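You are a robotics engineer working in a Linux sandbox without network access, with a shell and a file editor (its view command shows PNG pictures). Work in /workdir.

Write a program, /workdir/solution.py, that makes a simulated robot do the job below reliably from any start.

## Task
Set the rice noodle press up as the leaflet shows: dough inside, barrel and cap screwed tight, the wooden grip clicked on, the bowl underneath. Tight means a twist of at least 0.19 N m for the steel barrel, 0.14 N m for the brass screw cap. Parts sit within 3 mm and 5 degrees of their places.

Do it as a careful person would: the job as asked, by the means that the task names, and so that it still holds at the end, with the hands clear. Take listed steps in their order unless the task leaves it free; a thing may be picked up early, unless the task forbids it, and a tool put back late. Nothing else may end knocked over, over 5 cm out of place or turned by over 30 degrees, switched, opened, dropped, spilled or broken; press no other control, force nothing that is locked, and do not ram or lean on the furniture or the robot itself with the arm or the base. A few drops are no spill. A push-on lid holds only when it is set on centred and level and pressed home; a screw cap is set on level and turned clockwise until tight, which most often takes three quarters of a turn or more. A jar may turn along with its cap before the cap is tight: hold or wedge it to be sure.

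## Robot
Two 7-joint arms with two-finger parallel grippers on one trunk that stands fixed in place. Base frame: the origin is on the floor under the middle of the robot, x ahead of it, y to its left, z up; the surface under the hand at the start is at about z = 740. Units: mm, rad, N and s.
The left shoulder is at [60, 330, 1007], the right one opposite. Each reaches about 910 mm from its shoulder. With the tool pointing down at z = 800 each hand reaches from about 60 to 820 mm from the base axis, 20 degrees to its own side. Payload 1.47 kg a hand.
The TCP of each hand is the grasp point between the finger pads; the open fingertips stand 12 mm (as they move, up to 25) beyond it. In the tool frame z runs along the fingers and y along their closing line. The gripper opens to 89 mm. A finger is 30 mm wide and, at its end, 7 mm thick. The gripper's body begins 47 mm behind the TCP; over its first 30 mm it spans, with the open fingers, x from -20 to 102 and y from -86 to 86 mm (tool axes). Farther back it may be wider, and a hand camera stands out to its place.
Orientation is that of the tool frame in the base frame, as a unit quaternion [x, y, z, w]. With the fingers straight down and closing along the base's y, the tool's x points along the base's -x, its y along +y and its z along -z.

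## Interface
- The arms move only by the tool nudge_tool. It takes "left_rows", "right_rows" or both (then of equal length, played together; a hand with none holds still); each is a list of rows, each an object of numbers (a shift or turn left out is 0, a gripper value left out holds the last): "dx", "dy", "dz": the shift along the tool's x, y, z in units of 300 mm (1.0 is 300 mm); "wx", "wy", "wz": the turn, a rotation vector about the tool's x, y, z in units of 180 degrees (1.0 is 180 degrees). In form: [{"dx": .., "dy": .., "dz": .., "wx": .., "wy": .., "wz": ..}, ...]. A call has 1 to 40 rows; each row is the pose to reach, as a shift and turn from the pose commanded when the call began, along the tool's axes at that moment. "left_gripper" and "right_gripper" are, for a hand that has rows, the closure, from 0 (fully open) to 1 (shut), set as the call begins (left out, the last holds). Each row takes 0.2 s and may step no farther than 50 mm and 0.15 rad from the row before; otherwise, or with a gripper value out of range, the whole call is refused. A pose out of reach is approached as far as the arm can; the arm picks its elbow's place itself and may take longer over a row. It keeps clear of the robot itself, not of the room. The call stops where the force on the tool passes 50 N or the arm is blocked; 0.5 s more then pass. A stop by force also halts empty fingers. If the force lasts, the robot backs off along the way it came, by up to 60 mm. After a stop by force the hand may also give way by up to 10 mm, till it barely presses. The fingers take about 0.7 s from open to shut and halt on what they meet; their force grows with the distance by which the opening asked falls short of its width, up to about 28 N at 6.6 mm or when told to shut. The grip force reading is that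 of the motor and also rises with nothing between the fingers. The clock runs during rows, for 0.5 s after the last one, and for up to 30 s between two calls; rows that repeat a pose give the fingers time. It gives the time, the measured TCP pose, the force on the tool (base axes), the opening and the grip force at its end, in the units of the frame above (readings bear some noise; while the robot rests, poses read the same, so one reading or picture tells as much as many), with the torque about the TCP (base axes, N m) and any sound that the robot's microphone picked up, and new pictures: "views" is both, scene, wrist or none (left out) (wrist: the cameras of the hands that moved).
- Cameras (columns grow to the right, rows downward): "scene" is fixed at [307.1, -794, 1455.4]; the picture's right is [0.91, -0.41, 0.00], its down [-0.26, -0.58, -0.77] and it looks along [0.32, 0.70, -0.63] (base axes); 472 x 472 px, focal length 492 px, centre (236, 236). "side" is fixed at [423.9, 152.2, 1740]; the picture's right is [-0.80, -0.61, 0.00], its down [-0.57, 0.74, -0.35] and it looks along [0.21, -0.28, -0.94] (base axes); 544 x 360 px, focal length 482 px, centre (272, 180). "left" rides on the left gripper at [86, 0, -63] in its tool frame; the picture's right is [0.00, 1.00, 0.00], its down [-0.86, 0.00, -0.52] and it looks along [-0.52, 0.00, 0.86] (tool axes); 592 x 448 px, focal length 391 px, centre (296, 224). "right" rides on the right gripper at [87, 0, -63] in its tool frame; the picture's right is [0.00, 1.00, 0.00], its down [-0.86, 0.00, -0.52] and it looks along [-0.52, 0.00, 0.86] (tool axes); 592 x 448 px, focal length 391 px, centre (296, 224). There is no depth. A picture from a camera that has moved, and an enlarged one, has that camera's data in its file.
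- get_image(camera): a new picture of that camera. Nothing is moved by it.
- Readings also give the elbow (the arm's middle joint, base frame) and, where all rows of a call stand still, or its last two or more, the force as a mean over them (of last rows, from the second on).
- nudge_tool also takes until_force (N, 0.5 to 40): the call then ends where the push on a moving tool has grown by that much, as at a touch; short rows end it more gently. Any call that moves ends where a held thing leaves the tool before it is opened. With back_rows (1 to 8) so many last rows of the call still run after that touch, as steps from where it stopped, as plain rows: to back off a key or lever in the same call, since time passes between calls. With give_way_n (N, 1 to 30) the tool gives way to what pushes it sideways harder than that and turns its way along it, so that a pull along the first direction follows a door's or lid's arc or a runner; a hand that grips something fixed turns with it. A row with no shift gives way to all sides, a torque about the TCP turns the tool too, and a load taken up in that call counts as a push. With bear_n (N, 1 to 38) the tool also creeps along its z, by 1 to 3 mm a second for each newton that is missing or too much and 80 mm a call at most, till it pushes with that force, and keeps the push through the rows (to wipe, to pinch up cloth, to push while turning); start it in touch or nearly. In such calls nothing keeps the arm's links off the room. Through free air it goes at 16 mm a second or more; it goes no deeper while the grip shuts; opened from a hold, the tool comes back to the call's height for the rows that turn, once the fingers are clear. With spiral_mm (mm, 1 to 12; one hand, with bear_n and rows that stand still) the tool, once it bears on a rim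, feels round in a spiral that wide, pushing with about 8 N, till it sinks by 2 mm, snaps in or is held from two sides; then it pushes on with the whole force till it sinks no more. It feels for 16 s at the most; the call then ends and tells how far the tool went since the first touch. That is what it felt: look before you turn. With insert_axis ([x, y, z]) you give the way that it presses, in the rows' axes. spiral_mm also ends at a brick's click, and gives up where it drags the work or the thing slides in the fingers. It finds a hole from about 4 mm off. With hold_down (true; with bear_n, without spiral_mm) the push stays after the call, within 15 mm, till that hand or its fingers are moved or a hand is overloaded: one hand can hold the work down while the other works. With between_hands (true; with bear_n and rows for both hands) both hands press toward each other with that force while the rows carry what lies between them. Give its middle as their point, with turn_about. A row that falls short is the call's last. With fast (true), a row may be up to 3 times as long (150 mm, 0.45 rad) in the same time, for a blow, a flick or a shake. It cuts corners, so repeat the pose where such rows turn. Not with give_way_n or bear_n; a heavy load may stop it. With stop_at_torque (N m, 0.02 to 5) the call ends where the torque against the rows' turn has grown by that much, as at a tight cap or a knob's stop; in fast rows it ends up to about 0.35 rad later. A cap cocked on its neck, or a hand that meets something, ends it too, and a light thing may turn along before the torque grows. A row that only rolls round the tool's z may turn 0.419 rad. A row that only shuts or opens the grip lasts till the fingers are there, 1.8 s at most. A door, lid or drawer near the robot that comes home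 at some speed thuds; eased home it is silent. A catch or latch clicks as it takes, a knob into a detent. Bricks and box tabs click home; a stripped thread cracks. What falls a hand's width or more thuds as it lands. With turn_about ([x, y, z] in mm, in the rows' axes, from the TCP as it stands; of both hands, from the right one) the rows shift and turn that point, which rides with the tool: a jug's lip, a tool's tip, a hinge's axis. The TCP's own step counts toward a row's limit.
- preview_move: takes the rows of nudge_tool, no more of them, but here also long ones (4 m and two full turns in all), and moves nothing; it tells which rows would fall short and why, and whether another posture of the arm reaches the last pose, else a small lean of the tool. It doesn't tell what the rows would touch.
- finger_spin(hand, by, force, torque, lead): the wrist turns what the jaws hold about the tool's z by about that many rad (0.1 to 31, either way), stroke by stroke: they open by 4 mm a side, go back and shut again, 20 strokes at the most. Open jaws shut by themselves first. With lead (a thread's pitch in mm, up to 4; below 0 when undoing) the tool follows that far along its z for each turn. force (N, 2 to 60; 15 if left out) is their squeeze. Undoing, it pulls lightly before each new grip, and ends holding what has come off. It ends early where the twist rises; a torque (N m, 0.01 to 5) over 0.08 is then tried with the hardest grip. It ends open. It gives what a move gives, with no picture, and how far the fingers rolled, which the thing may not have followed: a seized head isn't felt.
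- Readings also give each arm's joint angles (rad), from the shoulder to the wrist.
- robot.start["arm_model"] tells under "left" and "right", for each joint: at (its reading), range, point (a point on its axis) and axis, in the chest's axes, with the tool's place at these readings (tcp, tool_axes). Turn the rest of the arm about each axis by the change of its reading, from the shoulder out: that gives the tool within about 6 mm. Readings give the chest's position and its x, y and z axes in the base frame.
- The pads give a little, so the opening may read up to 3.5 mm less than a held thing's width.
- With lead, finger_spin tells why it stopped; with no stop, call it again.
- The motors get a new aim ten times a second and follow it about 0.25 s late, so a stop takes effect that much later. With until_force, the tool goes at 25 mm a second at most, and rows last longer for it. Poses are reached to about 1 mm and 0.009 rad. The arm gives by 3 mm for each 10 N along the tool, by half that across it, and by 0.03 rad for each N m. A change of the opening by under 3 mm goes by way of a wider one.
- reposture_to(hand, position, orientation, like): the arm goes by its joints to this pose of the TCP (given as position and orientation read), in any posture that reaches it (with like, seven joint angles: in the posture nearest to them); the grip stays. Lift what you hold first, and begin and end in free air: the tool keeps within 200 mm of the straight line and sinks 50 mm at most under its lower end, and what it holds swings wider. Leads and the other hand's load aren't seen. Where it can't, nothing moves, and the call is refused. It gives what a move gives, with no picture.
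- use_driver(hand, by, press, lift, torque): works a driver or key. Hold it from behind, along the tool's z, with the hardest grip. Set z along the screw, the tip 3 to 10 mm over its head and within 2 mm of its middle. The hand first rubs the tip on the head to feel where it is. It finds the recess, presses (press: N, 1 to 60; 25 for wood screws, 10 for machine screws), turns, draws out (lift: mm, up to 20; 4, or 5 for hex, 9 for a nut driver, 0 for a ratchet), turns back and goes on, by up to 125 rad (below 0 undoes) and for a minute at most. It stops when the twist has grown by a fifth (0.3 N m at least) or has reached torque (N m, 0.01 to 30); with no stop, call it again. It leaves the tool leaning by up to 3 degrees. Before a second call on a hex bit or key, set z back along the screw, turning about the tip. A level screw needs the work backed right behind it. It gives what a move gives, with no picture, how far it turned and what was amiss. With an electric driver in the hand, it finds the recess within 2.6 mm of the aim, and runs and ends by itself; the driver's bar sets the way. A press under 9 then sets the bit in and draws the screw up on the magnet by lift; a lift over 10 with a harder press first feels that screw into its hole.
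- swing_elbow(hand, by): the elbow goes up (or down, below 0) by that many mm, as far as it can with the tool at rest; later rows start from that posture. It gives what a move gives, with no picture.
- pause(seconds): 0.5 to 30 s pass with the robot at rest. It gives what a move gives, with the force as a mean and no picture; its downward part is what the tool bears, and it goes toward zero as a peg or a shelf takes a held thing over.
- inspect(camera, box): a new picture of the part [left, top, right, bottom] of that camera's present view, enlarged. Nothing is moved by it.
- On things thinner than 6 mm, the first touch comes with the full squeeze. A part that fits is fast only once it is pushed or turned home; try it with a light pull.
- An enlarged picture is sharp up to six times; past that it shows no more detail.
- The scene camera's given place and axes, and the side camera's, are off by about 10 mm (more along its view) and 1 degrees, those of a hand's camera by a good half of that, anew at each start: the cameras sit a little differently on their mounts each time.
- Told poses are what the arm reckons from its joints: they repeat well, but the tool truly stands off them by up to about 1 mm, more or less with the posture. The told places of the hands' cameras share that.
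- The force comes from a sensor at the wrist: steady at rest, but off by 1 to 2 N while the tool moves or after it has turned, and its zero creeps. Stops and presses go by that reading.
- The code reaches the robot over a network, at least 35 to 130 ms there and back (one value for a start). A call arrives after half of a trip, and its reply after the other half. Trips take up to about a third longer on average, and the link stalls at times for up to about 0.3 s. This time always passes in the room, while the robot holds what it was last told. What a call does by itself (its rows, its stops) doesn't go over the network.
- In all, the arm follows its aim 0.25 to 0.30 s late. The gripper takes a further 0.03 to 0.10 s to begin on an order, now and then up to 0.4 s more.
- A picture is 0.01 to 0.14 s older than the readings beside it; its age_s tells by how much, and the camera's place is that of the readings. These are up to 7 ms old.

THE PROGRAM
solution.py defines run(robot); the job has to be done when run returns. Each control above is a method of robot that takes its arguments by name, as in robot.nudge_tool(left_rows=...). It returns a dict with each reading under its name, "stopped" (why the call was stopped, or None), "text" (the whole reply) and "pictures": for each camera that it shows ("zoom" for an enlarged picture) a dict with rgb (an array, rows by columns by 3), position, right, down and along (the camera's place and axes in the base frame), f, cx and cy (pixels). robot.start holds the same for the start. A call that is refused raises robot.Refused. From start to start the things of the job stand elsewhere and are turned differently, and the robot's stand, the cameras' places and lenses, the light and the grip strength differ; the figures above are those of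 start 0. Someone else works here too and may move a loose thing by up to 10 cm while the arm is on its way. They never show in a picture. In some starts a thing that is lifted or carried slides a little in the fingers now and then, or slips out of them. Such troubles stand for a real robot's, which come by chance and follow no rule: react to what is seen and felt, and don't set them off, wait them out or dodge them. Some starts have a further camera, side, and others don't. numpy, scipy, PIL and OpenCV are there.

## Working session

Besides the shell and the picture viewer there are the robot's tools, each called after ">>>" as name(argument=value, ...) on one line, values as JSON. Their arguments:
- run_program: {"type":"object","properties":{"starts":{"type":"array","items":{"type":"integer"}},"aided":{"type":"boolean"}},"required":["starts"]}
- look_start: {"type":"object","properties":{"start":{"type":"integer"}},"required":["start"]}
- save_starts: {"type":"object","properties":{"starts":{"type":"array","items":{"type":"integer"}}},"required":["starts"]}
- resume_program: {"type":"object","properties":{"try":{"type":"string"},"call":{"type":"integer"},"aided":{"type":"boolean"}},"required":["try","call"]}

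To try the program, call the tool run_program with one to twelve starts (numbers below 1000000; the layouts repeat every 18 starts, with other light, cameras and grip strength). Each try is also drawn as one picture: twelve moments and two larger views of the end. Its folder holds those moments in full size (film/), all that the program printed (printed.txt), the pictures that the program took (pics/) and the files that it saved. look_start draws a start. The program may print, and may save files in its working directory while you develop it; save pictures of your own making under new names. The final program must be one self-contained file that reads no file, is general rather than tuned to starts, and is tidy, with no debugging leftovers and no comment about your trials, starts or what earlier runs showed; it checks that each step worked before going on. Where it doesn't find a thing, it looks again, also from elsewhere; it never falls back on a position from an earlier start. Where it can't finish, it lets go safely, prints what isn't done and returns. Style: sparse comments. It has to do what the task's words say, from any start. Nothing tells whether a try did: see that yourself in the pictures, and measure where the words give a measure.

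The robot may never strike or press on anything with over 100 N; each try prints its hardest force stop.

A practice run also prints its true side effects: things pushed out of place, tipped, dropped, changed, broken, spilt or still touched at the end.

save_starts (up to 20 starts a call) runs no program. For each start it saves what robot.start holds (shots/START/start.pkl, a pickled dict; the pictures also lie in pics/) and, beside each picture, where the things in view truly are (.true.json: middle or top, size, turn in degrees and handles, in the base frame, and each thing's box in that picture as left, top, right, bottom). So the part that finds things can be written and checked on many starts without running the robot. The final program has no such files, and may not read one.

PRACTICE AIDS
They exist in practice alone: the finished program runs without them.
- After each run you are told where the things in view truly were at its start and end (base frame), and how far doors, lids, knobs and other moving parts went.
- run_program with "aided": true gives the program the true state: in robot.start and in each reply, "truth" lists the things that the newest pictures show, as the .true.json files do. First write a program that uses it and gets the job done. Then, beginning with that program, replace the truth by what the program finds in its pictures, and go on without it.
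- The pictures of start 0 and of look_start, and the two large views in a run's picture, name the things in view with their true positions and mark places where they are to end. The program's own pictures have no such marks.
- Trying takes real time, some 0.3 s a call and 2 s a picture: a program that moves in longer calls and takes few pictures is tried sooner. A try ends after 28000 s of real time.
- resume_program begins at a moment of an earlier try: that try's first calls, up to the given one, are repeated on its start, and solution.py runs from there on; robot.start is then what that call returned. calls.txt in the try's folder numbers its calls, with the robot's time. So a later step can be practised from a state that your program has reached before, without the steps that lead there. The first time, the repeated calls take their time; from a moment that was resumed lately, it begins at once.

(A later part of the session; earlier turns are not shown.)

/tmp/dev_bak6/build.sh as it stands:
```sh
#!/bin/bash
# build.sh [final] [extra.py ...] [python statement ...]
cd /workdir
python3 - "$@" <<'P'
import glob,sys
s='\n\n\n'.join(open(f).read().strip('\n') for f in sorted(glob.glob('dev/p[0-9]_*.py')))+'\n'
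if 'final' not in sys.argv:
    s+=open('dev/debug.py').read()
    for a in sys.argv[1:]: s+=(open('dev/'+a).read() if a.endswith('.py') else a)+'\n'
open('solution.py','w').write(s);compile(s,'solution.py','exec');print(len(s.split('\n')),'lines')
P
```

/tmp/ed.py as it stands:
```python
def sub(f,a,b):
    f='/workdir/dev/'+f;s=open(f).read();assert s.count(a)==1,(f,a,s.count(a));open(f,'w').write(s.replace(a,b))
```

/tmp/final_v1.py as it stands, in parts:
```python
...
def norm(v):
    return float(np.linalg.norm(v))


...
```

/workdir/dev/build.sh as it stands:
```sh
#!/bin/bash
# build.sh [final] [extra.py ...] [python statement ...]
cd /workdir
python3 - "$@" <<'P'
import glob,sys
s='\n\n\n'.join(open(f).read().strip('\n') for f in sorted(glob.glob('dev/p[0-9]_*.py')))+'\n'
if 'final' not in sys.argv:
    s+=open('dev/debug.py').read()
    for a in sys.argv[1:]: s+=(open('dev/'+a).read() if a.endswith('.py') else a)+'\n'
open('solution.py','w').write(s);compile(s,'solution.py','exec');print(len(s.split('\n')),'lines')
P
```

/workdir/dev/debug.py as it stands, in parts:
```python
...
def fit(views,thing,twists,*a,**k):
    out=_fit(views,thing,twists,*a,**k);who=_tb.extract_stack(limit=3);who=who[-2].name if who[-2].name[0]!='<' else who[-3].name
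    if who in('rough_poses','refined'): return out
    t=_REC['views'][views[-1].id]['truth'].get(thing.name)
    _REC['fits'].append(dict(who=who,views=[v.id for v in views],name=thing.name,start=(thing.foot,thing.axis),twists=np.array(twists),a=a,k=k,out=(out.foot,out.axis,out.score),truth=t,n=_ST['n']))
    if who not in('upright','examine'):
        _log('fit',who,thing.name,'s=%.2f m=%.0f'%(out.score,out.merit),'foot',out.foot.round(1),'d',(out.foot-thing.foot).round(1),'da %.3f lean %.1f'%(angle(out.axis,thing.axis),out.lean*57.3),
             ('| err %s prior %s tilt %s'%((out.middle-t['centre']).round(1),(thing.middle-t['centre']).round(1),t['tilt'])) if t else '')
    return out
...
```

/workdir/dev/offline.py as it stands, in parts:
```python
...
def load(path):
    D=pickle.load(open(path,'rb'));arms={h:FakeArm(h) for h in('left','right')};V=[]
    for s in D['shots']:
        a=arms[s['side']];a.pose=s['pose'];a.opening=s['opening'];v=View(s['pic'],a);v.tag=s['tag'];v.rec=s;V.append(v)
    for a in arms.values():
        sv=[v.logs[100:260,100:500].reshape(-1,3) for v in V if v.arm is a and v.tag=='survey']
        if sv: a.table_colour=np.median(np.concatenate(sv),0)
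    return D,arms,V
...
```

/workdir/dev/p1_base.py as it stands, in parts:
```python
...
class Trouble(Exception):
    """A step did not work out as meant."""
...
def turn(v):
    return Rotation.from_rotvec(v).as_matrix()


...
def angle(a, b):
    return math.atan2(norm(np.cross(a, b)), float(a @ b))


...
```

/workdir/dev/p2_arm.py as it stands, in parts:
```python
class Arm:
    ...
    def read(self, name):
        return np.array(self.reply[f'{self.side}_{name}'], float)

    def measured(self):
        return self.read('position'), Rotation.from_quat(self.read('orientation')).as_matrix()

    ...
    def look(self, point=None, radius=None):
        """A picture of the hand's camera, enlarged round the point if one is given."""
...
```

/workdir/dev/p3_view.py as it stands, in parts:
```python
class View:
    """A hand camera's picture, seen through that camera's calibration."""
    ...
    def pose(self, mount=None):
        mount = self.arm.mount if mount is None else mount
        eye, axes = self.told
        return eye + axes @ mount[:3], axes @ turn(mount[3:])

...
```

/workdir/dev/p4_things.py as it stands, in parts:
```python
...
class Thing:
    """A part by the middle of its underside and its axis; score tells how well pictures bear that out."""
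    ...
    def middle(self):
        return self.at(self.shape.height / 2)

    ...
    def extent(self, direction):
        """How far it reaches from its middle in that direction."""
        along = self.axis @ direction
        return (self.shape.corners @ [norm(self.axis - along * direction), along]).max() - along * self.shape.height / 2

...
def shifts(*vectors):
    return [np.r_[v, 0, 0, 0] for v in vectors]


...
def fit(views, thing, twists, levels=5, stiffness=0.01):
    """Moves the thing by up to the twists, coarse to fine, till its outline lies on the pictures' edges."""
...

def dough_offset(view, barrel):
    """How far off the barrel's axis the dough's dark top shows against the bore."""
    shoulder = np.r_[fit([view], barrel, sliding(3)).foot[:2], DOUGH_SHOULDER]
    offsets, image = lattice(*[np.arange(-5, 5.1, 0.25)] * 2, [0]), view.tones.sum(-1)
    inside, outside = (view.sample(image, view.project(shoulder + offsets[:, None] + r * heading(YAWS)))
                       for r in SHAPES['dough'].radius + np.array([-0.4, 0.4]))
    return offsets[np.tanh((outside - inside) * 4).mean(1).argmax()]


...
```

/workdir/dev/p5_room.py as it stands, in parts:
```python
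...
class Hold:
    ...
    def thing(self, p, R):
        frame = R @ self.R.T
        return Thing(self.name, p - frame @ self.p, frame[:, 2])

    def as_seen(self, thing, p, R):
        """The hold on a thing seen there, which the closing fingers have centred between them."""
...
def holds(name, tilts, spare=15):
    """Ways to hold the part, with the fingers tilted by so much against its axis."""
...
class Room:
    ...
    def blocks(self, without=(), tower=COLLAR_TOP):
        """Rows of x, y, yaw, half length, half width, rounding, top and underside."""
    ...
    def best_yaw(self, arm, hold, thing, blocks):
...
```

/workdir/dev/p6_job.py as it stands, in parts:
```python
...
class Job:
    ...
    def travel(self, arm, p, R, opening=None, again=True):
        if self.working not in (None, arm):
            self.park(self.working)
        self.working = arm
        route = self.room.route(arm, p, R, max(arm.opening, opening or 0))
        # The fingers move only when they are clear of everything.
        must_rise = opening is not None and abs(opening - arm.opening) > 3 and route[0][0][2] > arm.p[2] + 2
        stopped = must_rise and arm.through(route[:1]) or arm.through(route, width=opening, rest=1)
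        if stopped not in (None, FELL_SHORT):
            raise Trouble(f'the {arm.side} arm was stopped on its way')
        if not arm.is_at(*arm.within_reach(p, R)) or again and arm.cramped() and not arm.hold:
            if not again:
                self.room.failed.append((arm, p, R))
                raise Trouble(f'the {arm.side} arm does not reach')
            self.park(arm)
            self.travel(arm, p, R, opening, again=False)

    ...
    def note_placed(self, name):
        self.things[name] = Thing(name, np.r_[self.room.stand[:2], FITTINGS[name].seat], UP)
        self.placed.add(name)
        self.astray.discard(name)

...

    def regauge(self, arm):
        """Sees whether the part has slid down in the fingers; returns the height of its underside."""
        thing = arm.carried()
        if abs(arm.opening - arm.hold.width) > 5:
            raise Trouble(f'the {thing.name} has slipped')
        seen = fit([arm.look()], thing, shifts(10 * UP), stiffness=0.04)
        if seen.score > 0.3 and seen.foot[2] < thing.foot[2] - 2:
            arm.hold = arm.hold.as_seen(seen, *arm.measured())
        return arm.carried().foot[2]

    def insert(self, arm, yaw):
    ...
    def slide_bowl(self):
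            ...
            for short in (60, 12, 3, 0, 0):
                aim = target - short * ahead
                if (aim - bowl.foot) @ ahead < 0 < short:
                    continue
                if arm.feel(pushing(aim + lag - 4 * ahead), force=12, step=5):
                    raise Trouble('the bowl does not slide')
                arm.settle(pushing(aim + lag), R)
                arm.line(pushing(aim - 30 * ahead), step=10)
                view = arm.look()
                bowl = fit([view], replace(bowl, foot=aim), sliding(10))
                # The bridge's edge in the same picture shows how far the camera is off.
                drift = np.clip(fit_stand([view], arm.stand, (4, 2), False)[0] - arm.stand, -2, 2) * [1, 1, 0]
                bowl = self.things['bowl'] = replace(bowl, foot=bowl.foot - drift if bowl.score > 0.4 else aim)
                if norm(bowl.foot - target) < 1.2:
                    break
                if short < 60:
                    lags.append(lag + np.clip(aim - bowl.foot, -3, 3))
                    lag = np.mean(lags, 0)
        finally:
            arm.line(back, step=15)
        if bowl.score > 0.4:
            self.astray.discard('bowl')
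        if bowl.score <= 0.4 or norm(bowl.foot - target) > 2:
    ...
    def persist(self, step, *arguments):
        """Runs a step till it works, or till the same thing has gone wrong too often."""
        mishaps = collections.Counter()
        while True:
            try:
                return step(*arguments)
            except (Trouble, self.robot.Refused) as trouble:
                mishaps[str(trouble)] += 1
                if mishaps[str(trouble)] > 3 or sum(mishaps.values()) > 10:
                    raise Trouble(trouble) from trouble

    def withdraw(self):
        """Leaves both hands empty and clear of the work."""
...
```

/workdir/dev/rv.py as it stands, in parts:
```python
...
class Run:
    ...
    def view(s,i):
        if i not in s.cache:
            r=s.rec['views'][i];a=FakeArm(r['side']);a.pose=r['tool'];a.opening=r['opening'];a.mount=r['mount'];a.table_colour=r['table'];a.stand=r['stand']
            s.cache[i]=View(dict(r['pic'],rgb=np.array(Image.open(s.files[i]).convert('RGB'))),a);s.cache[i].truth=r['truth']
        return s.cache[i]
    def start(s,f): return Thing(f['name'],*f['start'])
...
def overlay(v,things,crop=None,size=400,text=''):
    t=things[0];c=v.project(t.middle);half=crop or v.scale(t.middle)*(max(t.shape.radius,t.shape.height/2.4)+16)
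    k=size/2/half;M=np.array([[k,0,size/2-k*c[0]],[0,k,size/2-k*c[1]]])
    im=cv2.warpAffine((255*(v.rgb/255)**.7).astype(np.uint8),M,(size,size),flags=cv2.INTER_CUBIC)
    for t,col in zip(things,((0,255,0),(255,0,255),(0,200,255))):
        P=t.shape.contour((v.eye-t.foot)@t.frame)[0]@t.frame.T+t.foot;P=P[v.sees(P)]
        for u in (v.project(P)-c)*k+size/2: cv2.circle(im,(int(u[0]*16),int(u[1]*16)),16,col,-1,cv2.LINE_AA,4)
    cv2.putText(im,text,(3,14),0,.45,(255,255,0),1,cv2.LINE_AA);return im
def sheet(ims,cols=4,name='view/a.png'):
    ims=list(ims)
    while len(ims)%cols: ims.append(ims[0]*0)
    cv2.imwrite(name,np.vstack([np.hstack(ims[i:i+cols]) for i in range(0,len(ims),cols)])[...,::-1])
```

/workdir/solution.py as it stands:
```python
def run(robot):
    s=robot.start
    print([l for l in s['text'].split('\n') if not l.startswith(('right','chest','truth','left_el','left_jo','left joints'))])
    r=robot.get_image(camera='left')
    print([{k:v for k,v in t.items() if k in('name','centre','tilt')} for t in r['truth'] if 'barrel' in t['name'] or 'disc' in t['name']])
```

```bash
cd /workdir; cp /tmp/final_v1.py solution.py; cat dev/t_fits.py | head -40; cat dev/offline.py | head -50; python3 - <<'E'
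import glob,pickle,numpy as np,collections
np.set_printoptions(suppress=True,precision=1,linewidth=200)
S=collections.defaultdict(list);H=dict(disc=16,barrel=95,dough=45,plunger=85,cap=20,grip=38)
for p in sorted(glob.glob('runs/02[3-9]*')+glob.glob('runs/03[0-7]*')):
    try: rec=pickle.load(open(p+'/rec.pkl','rb'))
    except Exception: continue
    for f in rec['fits']:
        if f['who']=='regauge':
            t=f['truth'];S[f['name']].append(f['out'][2])
            if t:
                e=f['start'][0]+f['start'][1]*H[f['name']]/2-t['centre'];tilt=min(t['tilt'],180-t['tilt'])
                if np.linalg.norm(e)>4 or tilt>3 or f['out'][2]<0.35: print(p[5:],f['n'],f['name'],'s %.2f'%f['out'][2],'prior err',e,'tilt',tilt,'d',(f['out'][0]-f['start'][0])[2].round(1))
for k,v in S.items(): print(k,len(v),np.percentile(v,[0,2,10,50,90]).round(2).tolist())
E
```

```text
exec(open('/workdir/dev/rv.py').read())
from multiprocessing import Pool
import collections
def one(path):
    r=Run(path);out=[];cnt=collections.Counter()
    for f in r.fits:
        if f['who'] not in('pick','regauge','confirm') or not f['truth']: continue
        v=r.view(f['views'][-1]);t=r.start(f);c=np.array(f['truth']['centre']);r.cache.clear()
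        if f['who']=='pick':
            o=fit([v],t,f['twists']);key='pick1' if abs(f['twists']).max()>5 else 'pick2'
            if norm(t.middle-c)>8: continue
            e=(o.middle-c);e=[e[:2]@unit((c-v.eye)[:2]),o.score]
        elif f['who']=='regauge':
            o=fit([v],t,shifts(10*UP));key='hover' if t.foot[2]>FITTINGS[t.name].entry+10 else 'seat';e=[(o.middle-c)[2]-(t.name in('barrel','dough','plunger'))*.5,o.score]
        else:
            o=fit([v],t,shifts(10*UP));key='confirm';e=[(o.middle-c)[2]-(t.name in('barrel','dough','plunger'))*.5,o.score]
        out.append((key,f['name'],e))
    return out
if __name__=='__main__':
    cv2.setNumThreads(1)
    with Pool(2) as p: R=sum(p.map(one,[os.path.dirname(x) for x in sorted(glob.glob('runs/01[78]_start*/rec.pkl'))],1),[])
    D=collections.defaultdict(list)
    for k,n,e in R: D[k,n].append(e)
    for k in sorted(D):
        a=np.array(D[k]);print('%-8s %-8s n %2d err %5.1f sd %.1f [%5.1f %5.1f] score min %.2f med %.2f'%(*k,len(a),a[:,0].mean(),a[:,0].std(),a[:,0].min(),a[:,0].max(),a[:,1].min(),np.median(a[:,1])))
import pickle,glob,sys,os,time
_here=os.path.dirname(os.path.abspath(__file__))
for _f in sorted(glob.glob(_here+'/p[0-9]_*.py')): exec(compile(open(_f).read(),_f,'exec'))
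np.set_printoptions(suppress=True,linewidth=170,precision=3)
class FakeArm:
    def __init__(s,side): s.side=side;s.mount=np.zeros(6);s.table_colour=None;s.stand=None
    def measured(s): return s.pose
def load(path):
    D=pickle.load(open(path,'rb'));arms={h:FakeArm(h) for h in('left','right')};V=[]
    for s in D['shots']:
        a=arms[s['side']];a.pose=s['pose'];a.opening=s['opening'];v=View(s['pic'],a);v.tag=s['tag'];v.rec=s;V.append(v)
    for a in arms.values():
        sv=[v.logs[100:260,100:500].reshape(-1,3) for v in V if v.arm is a and v.tag=='survey']
        if sv: a.table_colour=np.median(np.concatenate(sv),0)
    return D,arms,V
def surveys(): return sorted(glob.glob('runs/01[23]_start*/shots.pkl'),key=lambda p:int(p.split('start')[1].split('/')[0]))
023_start10 135 plunger s 0.30 prior err [-0.5 -1.   0.4] tilt 0 d 0.3
023_start12 93 dough s 0.44 prior err [-1.3  1.5 -6.3] tilt 0 d 4.7
023_start12 109 plunger s 0.27 prior err [ 0.5 -0.1 -0.4] tilt 0 d 0.3
023_start14 151 plunger s 0.28 prior err [-0.9  1.   1.3] tilt 0 d -1.9
023_start15 158 plunger s 0.28 prior err [-0.  -0.   0.5] tilt 0 d 0.3
023_start4 138 plunger s 0.29 prior err [-0.7 -0.4 -0. ] tilt 0 d -0.2
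023_start4 140 plunger s 0.34 prior err [-0.5 -0.7 -1.6] tilt 2 d 0.9
023_start5 139 plunger s 0.26 prior err [0.9 1.7 0.8] tilt 0 d 0.6
026_start0 140 plunger s 0.31 prior err [-0.4 -0.8  0.6] tilt 0 d -0.3
026_start1 111 plunger s 0.28 prior err [-0.8 -1.3  0.3] tilt 0 d 0.3
026_start10 161 plunger s 0.32 prior err [-0.3 -0.3  0. ] tilt 0 d 0.5
026_start5 125 plunger s 0.27 prior err [0.4 1.9 0. ] tilt 0 d -0.6
026_start8 178 plunger s 0.30 prior err [-0.   0.5  0.7] tilt 0 d -0.8
027_start11 120 plunger s 0.34 prior err [-0.2 -0.5  0.1] tilt 0 d -0.6
027_start13 114 plunger s 0.32 prior err [-0.3 -0.6  0.1] tilt 0 d 0.5
027_start16 140 plunger s 0.31 prior err [0.4 0.1 0.2] tilt 0 d 0.2
027_start17 124 plunger s 0.28 prior err [0.5 0.8 0.3] tilt 0 d -0.2
027_start3 144 plunger s 0.34 prior err [ 0.3 -0.3 -0.7] tilt 0 d -1.2
027_start3 199 grip s 0.95 prior err [-0.3  0.3 -1. ] tilt 6 d 2.2
027_start3 205 grip s 0.94 prior err [ 0.3  1.  -2.6] tilt 7 d 3.8
027_start6 98 dough s 0.51 prior err [-1.5  0.4 -4.7] tilt 0 d 3.3
027_start7 148 plunger s 0.30 prior err [-1.   0.   0.2] tilt 0 d -2.5
027_start7 151 plunger s 0.23 prior err [-1.1  0.   0.5] tilt 0 d 0.2
027_start7 166 cap s 0.73 prior err [-1.   0.5  4.9] tilt 2 d -6.1
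028_start18 109 plunger s 0.27 prior err [0.6 0.3 0.5] tilt 0 d 0.2
028_start19 107 plunger s 0.26 prior err [0.  0.2 0.4] tilt 0 d -0.2
028_start2 85 disc s 0.72 prior err [-1.  -1.1  5.9] tilt 0 d -5.0
028_start2 156 plunger s 0.31 prior err [0.1 0.1 0.8] tilt 0 d 0.0
028_start20 144 plunger s 0.33 prior err [ 0.2 -0.1  0.1] tilt 0 d -1.6
028_start20 147 plunger s 0.24 prior err [ 0.4 -0.6  0.6] tilt 0 d 0.2
028_start21 145 plunger s 0.29 prior err [-0.1 -0.7  0.5] tilt 0 d -1.1
028_start22 139 plunger s 0.30 prior err [-0.2  0.1  0.3] tilt 0 d 0.0
028_start8 128 plunger s 0.34 prior err [0.3 1.  0.7] tilt 0 d 0.6
028_start9 123 plunger s 0.28 prior err [-1.1 -0.6  0.1] tilt 0 d 0.0
029_start23 176 plunger s 0.34 prior err [-0.9 -0.4 -0.6] tilt 0 d -1.2
029_start24 239 plunger s 0.30 prior err [-0.1 -0.7 -0.9] tilt 0 d 0.0
029_start25 233 plunger s 0.16 prior err [-0.8  0.2  0.5] tilt 0 d 0.5
029_start26 259 plunger s 0.30 prior err [-0.8 -0.7  0.2] tilt 1 d -3.4
029_start26 262 plunger s 0.22 prior err [-1.1 -0.5 -0.1] tilt 0 d -4.4
029_start27 311 plunger s 0.29 prior err [-0.2 -0.5 -3. ] tilt 0 d 1.6
029_start28 239 plunger s 0.33 prior err [-0.7  0.1 -0.1] tilt 0 d -1.1
029_start28 242 plunger s 0.28 prior err [0.2 1.  0.5] tilt 0 d 0.5
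029_start28 304 grip s 0.63 prior err [-0.5  0.5 -1.6] tilt 4 d 2.5
029_start29 113 plunger s 0.30 prior err [2.4 0.2 0.7] tilt 0 d -0.6
029_start29 150 cap s 0.61 prior err [ 2.9 -0.7  2.8] tilt 1 d -2.0
029_start30 225 plunger s 0.32 prior err [-0.6  0.6 -0.7] tilt 0 d 0.6
030_start9 183 plunger s 0.31 prior err [-0.6 -1.   0.2] tilt 0 d 0.0
031_start31 123 plunger s 0.33 prior err [ 0.4 -0.8  0.4] tilt 0 d 0.6
031_start31 156 grip s 0.73 prior err [-0.6 -0.2 -1.6] tilt 4 d 3.3
031_start32 111 plunger s 0.27 prior err [-0.2  0.3  0.6] tilt 0 d -0.2
031_start33 80 disc s 0.57 prior err [ 0.3 -0.1  4.1] tilt 0 d -3.3
031_start33 221 plunger s 0.22 prior err [-1.2 -0.9  0.4] tilt 0 d -0.2
031_start33 243 cap s 0.34 prior err [0.2 0.3 0.7] tilt 0 d 0.5
031_start34 125 plunger s 0.35 prior err [1.2 0.8 0.5] tilt 0 d -0.2
031_start34 145 cap s 0.67 prior err [-1.9 -1.8 -3.1] tilt 0 d 3.1
031_start35 120 plunger s 0.34 prior err [-0.9 -1.   0.9] tilt 0 d -0.9
031_start35 125 plunger s 0.32 prior err [-1.1 -0.4  1. ] tilt 0 d -0.9
031_start38 152 plunger s 0.34 prior err [-0.3 -0.8  0.4] tilt 0 d -0.2
034_start34 95 dough s 0.48 prior err [-0.1  1.8 -4.9] tilt 1 d 3.8
034_start34 128 plunger s 0.27 prior err [0.9 1.2 0.5] tilt 0 d -0.2
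034_start36 119 plunger s 0.34 prior err [-0.9  0.4 -0.5] tilt 0 d -0.3
034_start37 115 plunger s 0.26 prior err [-1.  -0.3 -0.6] tilt 0 d 0.0
034_start39 148 plunger s 0.32 prior err [-0.3  1.   0.3] tilt 0 d 0.9
034_start40 149 plunger s 0.21 prior err [-0.1 -0.2  0.2] tilt 0 d 0.2
034_start42 131 plunger s 0.34 prior err [0.9 0.2 0.2] tilt 0 d 0.9
034_start43 153 plunger s 0.13 prior err [-0.2  0.3  0.3] tilt 0 d 0.2
037_start1003 135 plunger s 0.35 prior err [0.1 0.9 0.3] tilt 0 d 0.3
037_start1015 166 plunger s 0.25 prior err [-1.5 -0.4 -1.6] tilt 0 d 2.2
disc 106 [0.51, 0.54, 0.62, 0.71, 0.8]
barrel 104 [0.44, 0.47, 0.51, 0.65, 0.73]
dough 104 [0.39, 0.4, 0.44, 0.52, 0.68]
plunger 105 [0.13, 0.21, 0.27, 0.34, 0.51]
cap 104 [0.34, 0.38, 0.42, 0.6, 0.77]
grip 49 [0.59, 0.63, 0.73, 0.85, 0.93]
```

```bash
cd /workdir; cat dev/rv.py; cat runs/036_start1015/pics/112_left.json | head -c 600; echo; python3 - <<'E'
import glob,pickle,numpy as np
np.set_printoptions(suppress=True,precision=1,linewidth=200)
# every recorded slide: held thing lower than reckoned
H=dict(disc=16,barrel=95,dough=45,plunger=85,cap=20,grip=38)
for p in sorted(glob.glob('runs/01[4-9]*')+glob.glob('runs/02*')+glob.glob('runs/03[0-7]*')):
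    try: rec=pickle.load(open(p+'/rec.pkl','rb'))
    except Exception: continue
    for f in rec.get('fits',[]):
        if f['who']=='regauge' and f['truth']:
            t=f['truth'];e=f['start'][0]+f['start'][1]*H[f['name']]/2-t['centre']
            if e[2]>2.5: print(p[5:],f['n'],f['name'],'s %.2f'%f['out'][2],e,t['tilt'])
E
```

```text
"""offline access to a run's record"""
exec(open('/workdir/dev/offline.py').read().replace('__file__',"'/workdir/dev/offline.py'"))
from PIL import Image
class Run:
        s.path=path;s.rec=pickle.load(open(path+'/rec.pkl','rb'));s.cache={};s.fits=s.rec['fits']
        s.files=sorted(f for f in glob.glob(path+'/pics/*.png') if not os.path.basename(f).startswith('000') and not f.endswith(('scene.png','side.png')))[s.rec.get('skip',0):]
    def view(s,i):
        if i not in s.cache:
            r=s.rec['views'][i];a=FakeArm(r['side']);a.pose=r['tool'];a.opening=r['opening'];a.mount=r['mount'];a.table_colour=r['table'];a.stand=r['stand']
            s.cache[i]=View(dict(r['pic'],rgb=np.array(Image.open(s.files[i]).convert('RGB'))),a);s.cache[i].truth=r['truth']
        return s.cache[i]
    def start(s,f): return Thing(f['name'],*f['start'])
    def out(s,f): return Thing(f['name'],*f['out'])
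def overlay(v,things,crop=None,size=400,text=''):
    t=things[0];c=v.project(t.middle);half=crop or v.scale(t.middle)*(max(t.shape.radius,t.shape.height/2.4)+16)
    k=size/2/half;M=np.array([[k,0,size/2-k*c[0]],[0,k,size/2-k*c[1]]])
    im=cv2.warpAffine((255*(v.rgb/255)**.7).astype(np.uint8),M,(size,size),flags=cv2.INTER_CUBIC)
    for t,col in zip(things,((0,255,0),(255,0,255),(0,200,255))):
        P=t.shape.contour((v.eye-t.foot)@t.frame)[0]@t.frame.T+t.foot;P=P[v.sees(P)]
        for u in (v.project(P)-c)*k+size/2: cv2.circle(im,(int(u[0]*16),int(u[1]*16)),16,col,-1,cv2.LINE_AA,4)
    cv2.putText(im,text,(3,14),0,.45,(255,255,0),1,cv2.LINE_AA);return im
def sheet(ims,cols=4,name='view/a.png'):
    ims=list(ims)
    while len(ims)%cols: ims.append(ims[0]*0)
    cv2.imwrite(name,np.vstack([np.hstack(ims[i:i+cols]) for i in range(0,len(ims),cols)])[...,::-1])
{"position": [685.9, -140.7, 1027.3], "right": [-0.7633, -0.646, 0.0043], "down": [-0.6292, 0.7449, 0.2217], "along": [-0.1464, 0.1666, -0.9751], "f": 391.3, "cx": 296.0, "cy": 224.0, "age_s": 0.097}
017_start2 121 dough s 0.66 [-1.9 -0.6  2.6] 180
017_start2 175 cap s 0.70 [0.9 0.7 3.7] 0
021_start2 307 cap s 0.43 [0.4 0.2 3. ] 2
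023_start5 154 cap s 0.56 [ 0.4 -0.2  3. ] 3
027_start7 166 cap s 0.73 [-1.   0.5  4.9] 2
028_start18 48 disc s 0.60 [-0.5 -0.7  2.6] 0
028_start2 85 disc s 0.72 [-1.  -1.1  5.9] 0
029_start29 150 cap s 0.61 [ 2.9 -0.7  2.8] 1
029_start30 221 plunger s 0.45 [-0.9  1.   3.8] 0
031_start33 80 disc s 0.57 [ 0.3 -0.1  4.1] 0
034_start41 94 dough s 0.67 [-0.2 -0.3  3.3] 0
037_start1003 81 barrel s 0.71 [0.4 0.6 3.6] 1
```

```bash
cd /workdir; cat > /tmp/t_turn.py <<'E'
exec(open('/workdir/dev/rv.py').read())
import json
from multiprocessing import Pool
def turned(view,thing):
    p,R=view.tool
    twists=shifts(6*R[:,0],6*R[:,2])+[np.r_[0,0,0,0.15*R[:,1]]]
    found=[]
    for a,drop in itertools.product(np.arange(-3,4)*0.25,(0,12,24)):
        M=turn(a*R[:,1]);pad=p+10*R[:,2]
        t=replace(thing,foot=pad+M@(thing.foot-drop*UP-pad),axis=M@thing.axis)
        if t.extent(UP)+t.middle[2]>p[2]-25: found.append(fit([view],t,twists,2))
    return fit([view],max(found,key=lambda t:t.merit),np.array(twists)/2)
def one(path):
    try: r=Run(path)
    except Exception: return []
    out=[]
    for f in r.fits:
        if f['who']!='regauge': continue
        v=r.view(f['views'][-1]);t=r.start(f);r.cache.clear()
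        a=fit([v],t,shifts(10*UP),stiffness=0.04);b=turned(v,t)
        out.append((path[5:],f['n'],f['name'],a.merit,a.score,b.merit,b.score,angle(b.axis,t.axis),norm(b.middle-a.middle)))
    return out
if __name__=='__main__':
    cv2.setNumThreads(1)
    r=Run('runs/037_start1015');f=[f for f in r.fits if f['who']=='regauge' and f['name']=='barrel'][0];v0=r.view(f['views'][0]);t0=r.start(f)
    p0,R0=v0.tool;ims=[]
    for n,p,q,c in((112,[645.2,-93.4,939.2],[0.896,-0.415,0.143,0.068],[635,-82,889]),(116,[646.4,-94.1,929.5],[0.894,-0.419,0.144,0.069],[634,-80,881]),(119,[644.7,-89.3,921.0],[0.896,-0.415,0.144,0.068],[629,-72,879])):
        pic=json.load(open(f'runs/036_start1015/pics/{n}_left.json'));pic['rgb']=np.array(Image.open(f'runs/036_start1015/pics/{n}_left.png').convert('RGB'))
        a=v0.arm;R=Rotation.from_quat(q).as_matrix();p=np.array(p);a.pose=p,R;v=View(pic,a)
        t=Thing('barrel',p+R@R0.T@(t0.foot-p0),R@R0.T@t0.axis);t1=time.time()
        x=fit([v],t,shifts(10*UP),stiffness=0.04);b=turned(v,t)
        print(n,'nominal m%.0f s%.2f d'%(x.merit,x.score),x.foot-t.foot,'free m%.0f s%.2f lean %.0f err'%(b.merit,b.score,b.lean*57.3),b.middle-c,time.time()-t1)
        ims.append(overlay(v,[x,b],crop=230))
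    sheet(ims,3)
    with Pool(2) as pl: O=sum(pl.map(one,sorted(glob.glob('runs/02[789]*')+glob.glob('runs/03[147]*')),1),[])
    pickle.dump(O,open('/tmp/turn.pkl','wb'))
    for k in FITTINGS:
        A=np.array([o[3:] for o in O if o[2]==k]);print(k,len(A),'nominal m',np.percentile(A[:,0],[0,50]).round(),'ratio',np.percentile(A[:,2]/A[:,0],[50,90,98,100]).round(2),'angle',np.percentile(A[:,4],[50,90,100]).round(2),'shift',np.percentile(A[:,5],[50,90,100]).round())
E
python3 /tmp/t_turn.py
```

```text
112 nominal m5 s0.18 d [  0.      0.    -12.188] free m103 s0.94 lean 33 err [-0.319  0.827 -0.865] 0.6056828498840332
116 nominal m8 s0.21 d [ 0.     0.    -0.625] free m92 s0.86 lean 38 err [ 0.305  0.288 -0.095] 0.5832004547119141
119 nominal m30 s0.53 d [  0.      0.    -19.375] free m80 s0.86 lean 48 err [ 0.64   0.408 -0.294] 0.4499497413635254
disc 78 nominal m [25. 57.] ratio [1.09 1.27 1.48 1.66] angle [0.03 0.14 0.6 ] shift [1. 4. 6.]
barrel 78 nominal m [28. 78.] ratio [1.08 1.25 1.66 1.81] angle [0.01 0.01 0.03] shift [1. 3. 5.]
dough 78 nominal m [14. 27.] ratio [1.3  1.76 2.1  2.22] angle [0.13 0.52 0.93] shift [ 3. 12. 32.]
plunger 78 nominal m [ 2. 18.] ratio [ 1.69  3.62  8.3  20.33] angle [0.16 0.33 0.53] shift [ 8. 29. 34.]
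cap 78 nominal m [18. 46.] ratio [1.15 1.48 1.88 2.13] angle [0.01 0.03 0.09] shift [1. 3. 7.]
grip 36 nominal m [23. 46.] ratio [1.11 1.41 1.58 1.62] angle [0.04 0.15 0.53] shift [1. 4. 6.]
```

View /workdir/view/a.png

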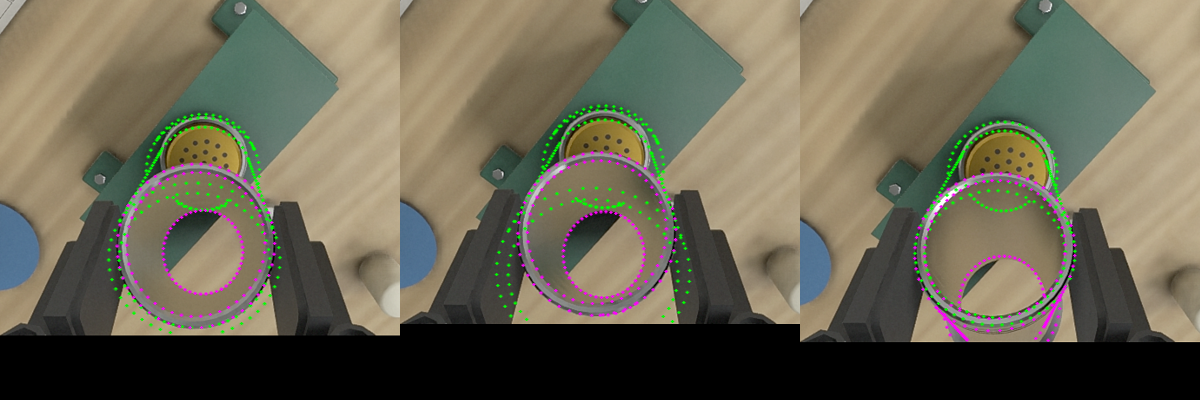

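```bash
cd /workdir; python3 - <<'E'
import pickle
O=pickle.load(open('/tmp/turn.pkl','rb'))
S=[o for o in O if o[7]>0.15 or o[8]>10]
for o in sorted(S,key=lambda o:-(o[5]-1.5*o[3]))[:14]: print(o[0],o[1],o[2],'nom m%.0f s%.2f free m%.0f s%.2f ang %.2f shift %.0f'%o[3:], 'x=%.0f'%(o[5]-1.5*o[3]))
for k in ('disc','barrel','dough','plunger','cap','grip'): print(k,'max x',max([o[5]-1.5*o[3] for o in S if o[2]==k],default=None))
E
```

```text
027_start7 151 plunger nom m2 s0.23 free m41 s0.57 ang 0.32 shift 11 x=38
031_start33 221 plunger nom m7 s0.22 free m43 s0.63 ang 0.21 shift 13 x=33
028_start20 147 plunger nom m11 s0.24 free m45 s0.61 ang 0.24 shift 11 x=28
031_start31 123 plunger nom m13 s0.33 free m45 s0.60 ang 0.22 shift 11 x=26
029_start24 239 plunger nom m11 s0.30 free m40 s0.63 ang 0.13 shift 11 x=23
027_start16 140 plunger nom m15 s0.31 free m44 s0.63 ang 0.28 shift 7 x=22
027_start17 124 plunger nom m9 s0.28 free m36 s0.56 ang 0.34 shift 8 x=22
029_start27 311 plunger nom m11 s0.29 free m38 s0.52 ang 0.36 shift 11 x=21
029_start25 233 plunger nom m9 s0.16 free m35 s0.57 ang 0.40 shift 11 x=21
034_start34 128 plunger nom m14 s0.27 free m42 s0.57 ang 0.30 shift 7 x=20
037_start1015 166 plunger nom m11 s0.25 free m37 s0.62 ang 0.35 shift 14 x=20
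031_start32 111 plunger nom m14 s0.27 free m38 s0.63 ang 0.27 shift 9 x=18
029_start28 242 plunger nom m8 s0.28 free m29 s0.62 ang 0.13 shift 11 x=17
034_start36 119 plunger nom m13 s0.34 free m37 s0.54 ang 0.32 shift 9 x=17
disc max x -8.367197548343817
barrel max x None
dough max x 14.335975427063559
plunger max x 38.37080738345198
cap max x None
grip max x -2.714253676103759
```

```bash
cd /workdir; cat > /tmp/e3.py <<'E'
exec(open('/tmp/ed.py').read())
sub('p4_things.py','''def dough_offset(view, barrel):''','''def askew(view, thing):
    """The best match for a held part that may have slid far and turned between the pads."""
    p, R = view.tool
    pads = p + 10 * R[:, 2]
    twists = np.array(shifts(6 * R[:, 0], 6 * R[:, 2]) + [np.r_[0, 0, 0, 0.15 * R[:, 1]]])
    starts = [replace(thing, foot=pads + M @ (thing.foot - drop * UP - pads), axis=M @ thing.axis)
              for M in turn(np.arange(-3, 4)[:, None] / 4 * R[:, 1]) for drop in (0, 12, 24)]
    found = [fit([view], t, twists, 2) for t in starts if t.top > p[2] - 25]
    return fit([view], max(found, key=lambda t: t.merit, default=thing), twists / 2)


def dough_offset(view, barrel):''')
sub('p6_job.py','''        """Sees whether the part has slid down in the fingers; returns the height of its underside."""''',
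'''        """Sees whether the part has shifted in the fingers; returns the height of its underside."""''')
sub('p6_job.py','''        seen = fit([arm.look()], thing, shifts(10 * UP), stiffness=0.04)
''','''        view = arm.look()
        seen, other = fit([view], thing, shifts(10 * UP), stiffness=0.04), askew(view, thing)
        apart = angle(other.axis, seen.axis) > 0.15 or norm(other.middle - seen.middle) > 10
        if apart and other.score > 0.7 and other.merit > 1.5 * seen.merit + 25:
            self.note_shift(arm, other)
            raise Trouble(f'the {thing.name} has shifted in the fingers')
''')
sub('p6_job.py','''    def regauge(self, arm):''','''    def note_shift(self, arm, seen):
        """Takes up the hold as it is seen now, and the pose in which that sets the part back."""
        home = arm.hold.thing(*arm.origin)
        arm.hold = arm.hold.as_seen(seen, *arm.measured())
        cost, yaw = self.room.best_yaw(arm, arm.hold, home, self.room.blocks([home.name]))
        p, R = arm.hold.pose(home, yaw) if cost < math.inf else arm.origin
        arm.origin = p + (home.bottom - arm.hold.thing(p, R).bottom) * UP, R

    def regauge(self, arm):''')
sub('debug.py',"if who in('rough_poses','refined'): return out","if who in('rough_poses','refined','askew'): return out")
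E
python3 /tmp/e3.py; python3 - <<'E'
import pickle,numpy as np
rec=pickle.load(open('/workdir/runs/037_start1015/rec.pkl','rb'))
cal={v['side']:[v['mount'].tolist(),v['table'].tolist(),v['stand'].tolist()] for v in rec['views']}
f=[f for f in rec['fits'] if f['who']=='verify' and f['name']=='barrel'][-1];p,R=rec['views'][f['views'][0]]['tool']
open('/workdir/dev/x_turn.py','w').write(f'''
def _run(robot):
    job=Job(robot)
    for a in job.arms: a.mount,a.table_colour,a.stand=map(np.array,{cal}[a.side])
    job.room.stand=job.arms[1].stand;job.note_placed('disc')
    for n,xy in dict(dough=(441,-102),plunger=(553,-68),bowl=(707,-466),barrel=(541.4,209.7),cap=(688,-281),grip=(562,-299),plate=(730,110)).items(): job.things[n]=Thing(n,np.r_[xy,TABLE],UP,.8)
    arm=job.working=job.arms[0];arm.origin=np.array({p.tolist()}),np.array({R.tolist()})
    arm.hold=next(holds('barrel',[.32])).as_seen(job.things['barrel'],*arm.origin)
    try: job.insert(arm,-.87)
    except Trouble: pass
    job.persist(job.fit_part,'barrel');job.withdraw()
''')
E
dev/build.sh x_turn.py
```

```text
1887 lines
```

>>> resume_program(try="036_start1015", call=88, aided=true)

```text
start 1015: the program ran to its end; ended at 324 s after 37 calls; force stops 0; side effects: none; picture: runs/041_start1015/film.png
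truly, at the start (base frame, mm): brass noodle disc middle [590.0, 112.0, 748.0], turned -27.0 degrees; roll of rice dough middle [441.0, -102.0, 762.0], turned -100.0 degrees; press plunger middle [553.0, -68.0, 782.0], turned 55.0 degrees; blue-rimmed rice bowl middle [707.0, -466.0, 763.0], turned 153.0 degrees; steel barrel middle [541.0, 210.0, 787.0], turned 149.0 degrees; brass screw cap middle [688.0, -281.0, 750.0], turned -114.0 degrees; wooden palm grip middle [763.0, -85.0, 759.0], turned 159.0 degrees; blue dough plate middle [730.0, 110.0, 742.0], turned -90.0 degrees
truly, at the end (base frame, mm): brass noodle disc middle [650.0, -100.0, 833.0], turned -58.0 degrees; roll of rice dough middle [441.0, -102.0, 762.0], turned -100.0 degrees; press plunger middle [553.0, -68.0, 782.0], turned 55.0 degrees; blue-rimmed rice bowl middle [707.0, -466.0, 763.0], turned 153.0 degrees; steel barrel middle [650.0, -100.0, 873.0], turned 58.0 degrees; brass screw cap middle [688.0, -281.0, 750.0], turned -114.0 degrees; wooden palm grip middle [562.0, -299.0, 759.0], turned 138.0 degrees
t 324 calls 35
```

```bash
cd /workdir; cut -c1-190 $(ls -d runs/04*_start1015 | tail -1)/log.txt
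```

```text
   0    0.0  > insert L -0.87
   2  196.7    fit regauge barrel s=0.21 m=7 foot [651.1 -99.9 857.2] d [ 0.   0.  -0.5] da 0.000 lean 0.3 | err [ 14.9 -17.7  14.7] prior [ 14.9 -17.7  15.1] tilt 33
   2  196.7    > note_shift L barrel[619.2 -61.7 850. ]^33 s0.93 m101
   2  196.7  ! insert the barrel has shifted in the fingers
   2  196.7  > fit_part barrel
   2  196.7    > ready barrel
   3  198.2      > set_down L [534.  222.7 839.5] R
   5  205.6        stop: row 13 (left hand): touch  [534.9, 222.6, 839.2] [0.5, -0.3, 0.1] 50.0
   8  208.2        fit verify barrel s=1.00 m=121 foot [542.8 209.3 740. ] d [ 0.8 -0.8  0. ] da 0.000 lean 0.0 | err [-0.2 -0.7  0.5] prior [-0.9  0.1  0.5] tilt 0
   8  208.2    > pick plan(L hold(barrel 0.32 o65) yaw -0.2 cost 0.9 -> barrel[ 649.  -100.3  857. ]^0 s0.00 m0)
  10  217.8      reposture [-0.658, -0.735, 0.113, 2.445, 0.105, 1.23, -0.141] None
  12  221.9      fit verify barrel s=0.83 m=123 foot [542.7 209.3 740. ] d [-0.2  0.   0. ] da 0.000 lean 0.0 | err [-0.3 -0.7  0.5] prior [-0.2 -0.7  0.5] tilt 0
  17  227.9      fit verify barrel s=0.83 m=98 foot [542.7 209.5 740. ] d [0.  0.2 0. ] da 0.000 lean 0.0 | err [-0.3 -0.5  0.5] prior [-0.3 -0.7  0.5] tilt 0
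  18  229.5    > insert L -0.87
  20  233.4      fit regauge barrel s=0.64 m=82 foot [649.9 -99.6 856.1] d [0. 0. 0.] da 0.000 lean 0.2 | err [ 0.1  0.3 -0.4] prior [ 0.1  0.3 -0.4] tilt 1
  23  239.8      stop: row 15 (left hand): touch  [646.1, -94.1, 915.1] [-0.5, 0.0, -2.1] 49.6
  24  239.8      fit regauge barrel s=0.74 m=109 foot [650.6 -99.3 831.7] d [0.  0.  0.2] da 0.000 lean 0.3 | err [0.7 0.5 0.2] prior [0.7 0.5 0.1] tilt 0
  25  241.3    > screw barrel
  33  317.9      spin ['fingers rolled: 12.514', 'strokes: 7', 'stopped: the twist at the wrist rose to the torque asked for']
  34  319.0    < screw True 
  34  319.0  > withdraw
```

```bash
cd /workdir; cat > /tmp/e4.py <<'E'
exec(open('/tmp/ed.py').read())
sub('p6_job.py','''        if stopped not in (None, FELL_SHORT):
            raise Trouble(f'the {arm.side} arm was stopped on its way')
''','''        if stopped and arm.hold and arm.empty:
            raise Trouble(f'the {arm.hold.name} has left the fingers')
        if stopped not in (None, FELL_SHORT):
            raise Trouble(f'the {arm.side} arm was stopped on its way')
''')
sub('p6_job.py','''                    raise Trouble(trouble) from trouble
''','''                    raise Trouble(trouble) from trouble
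                print(f'Trying again: {trouble}.')
''')
E
python3 /tmp/e4.py; dev/build.sh final; awk 'length>120' solution.py | wc -l; md5sum solution.py; cp solution.py /tmp/final_v2.py; rm -rf /tmp/dev_bak7; cp -r dev /tmp/dev_bak7; for d in runs/028* runs/031* runs/034* runs/037*; do echo -n "$(grep -c snap $d/log.txt) "; done
```

```text
1791 lines
0
1b9aa54b1828753b2ad909299492c866  solution.py
1 1 1 1 1 1 1 1 1 1 1 0 1 1 1 1 1 1 1 1 1 1 1 1 
```

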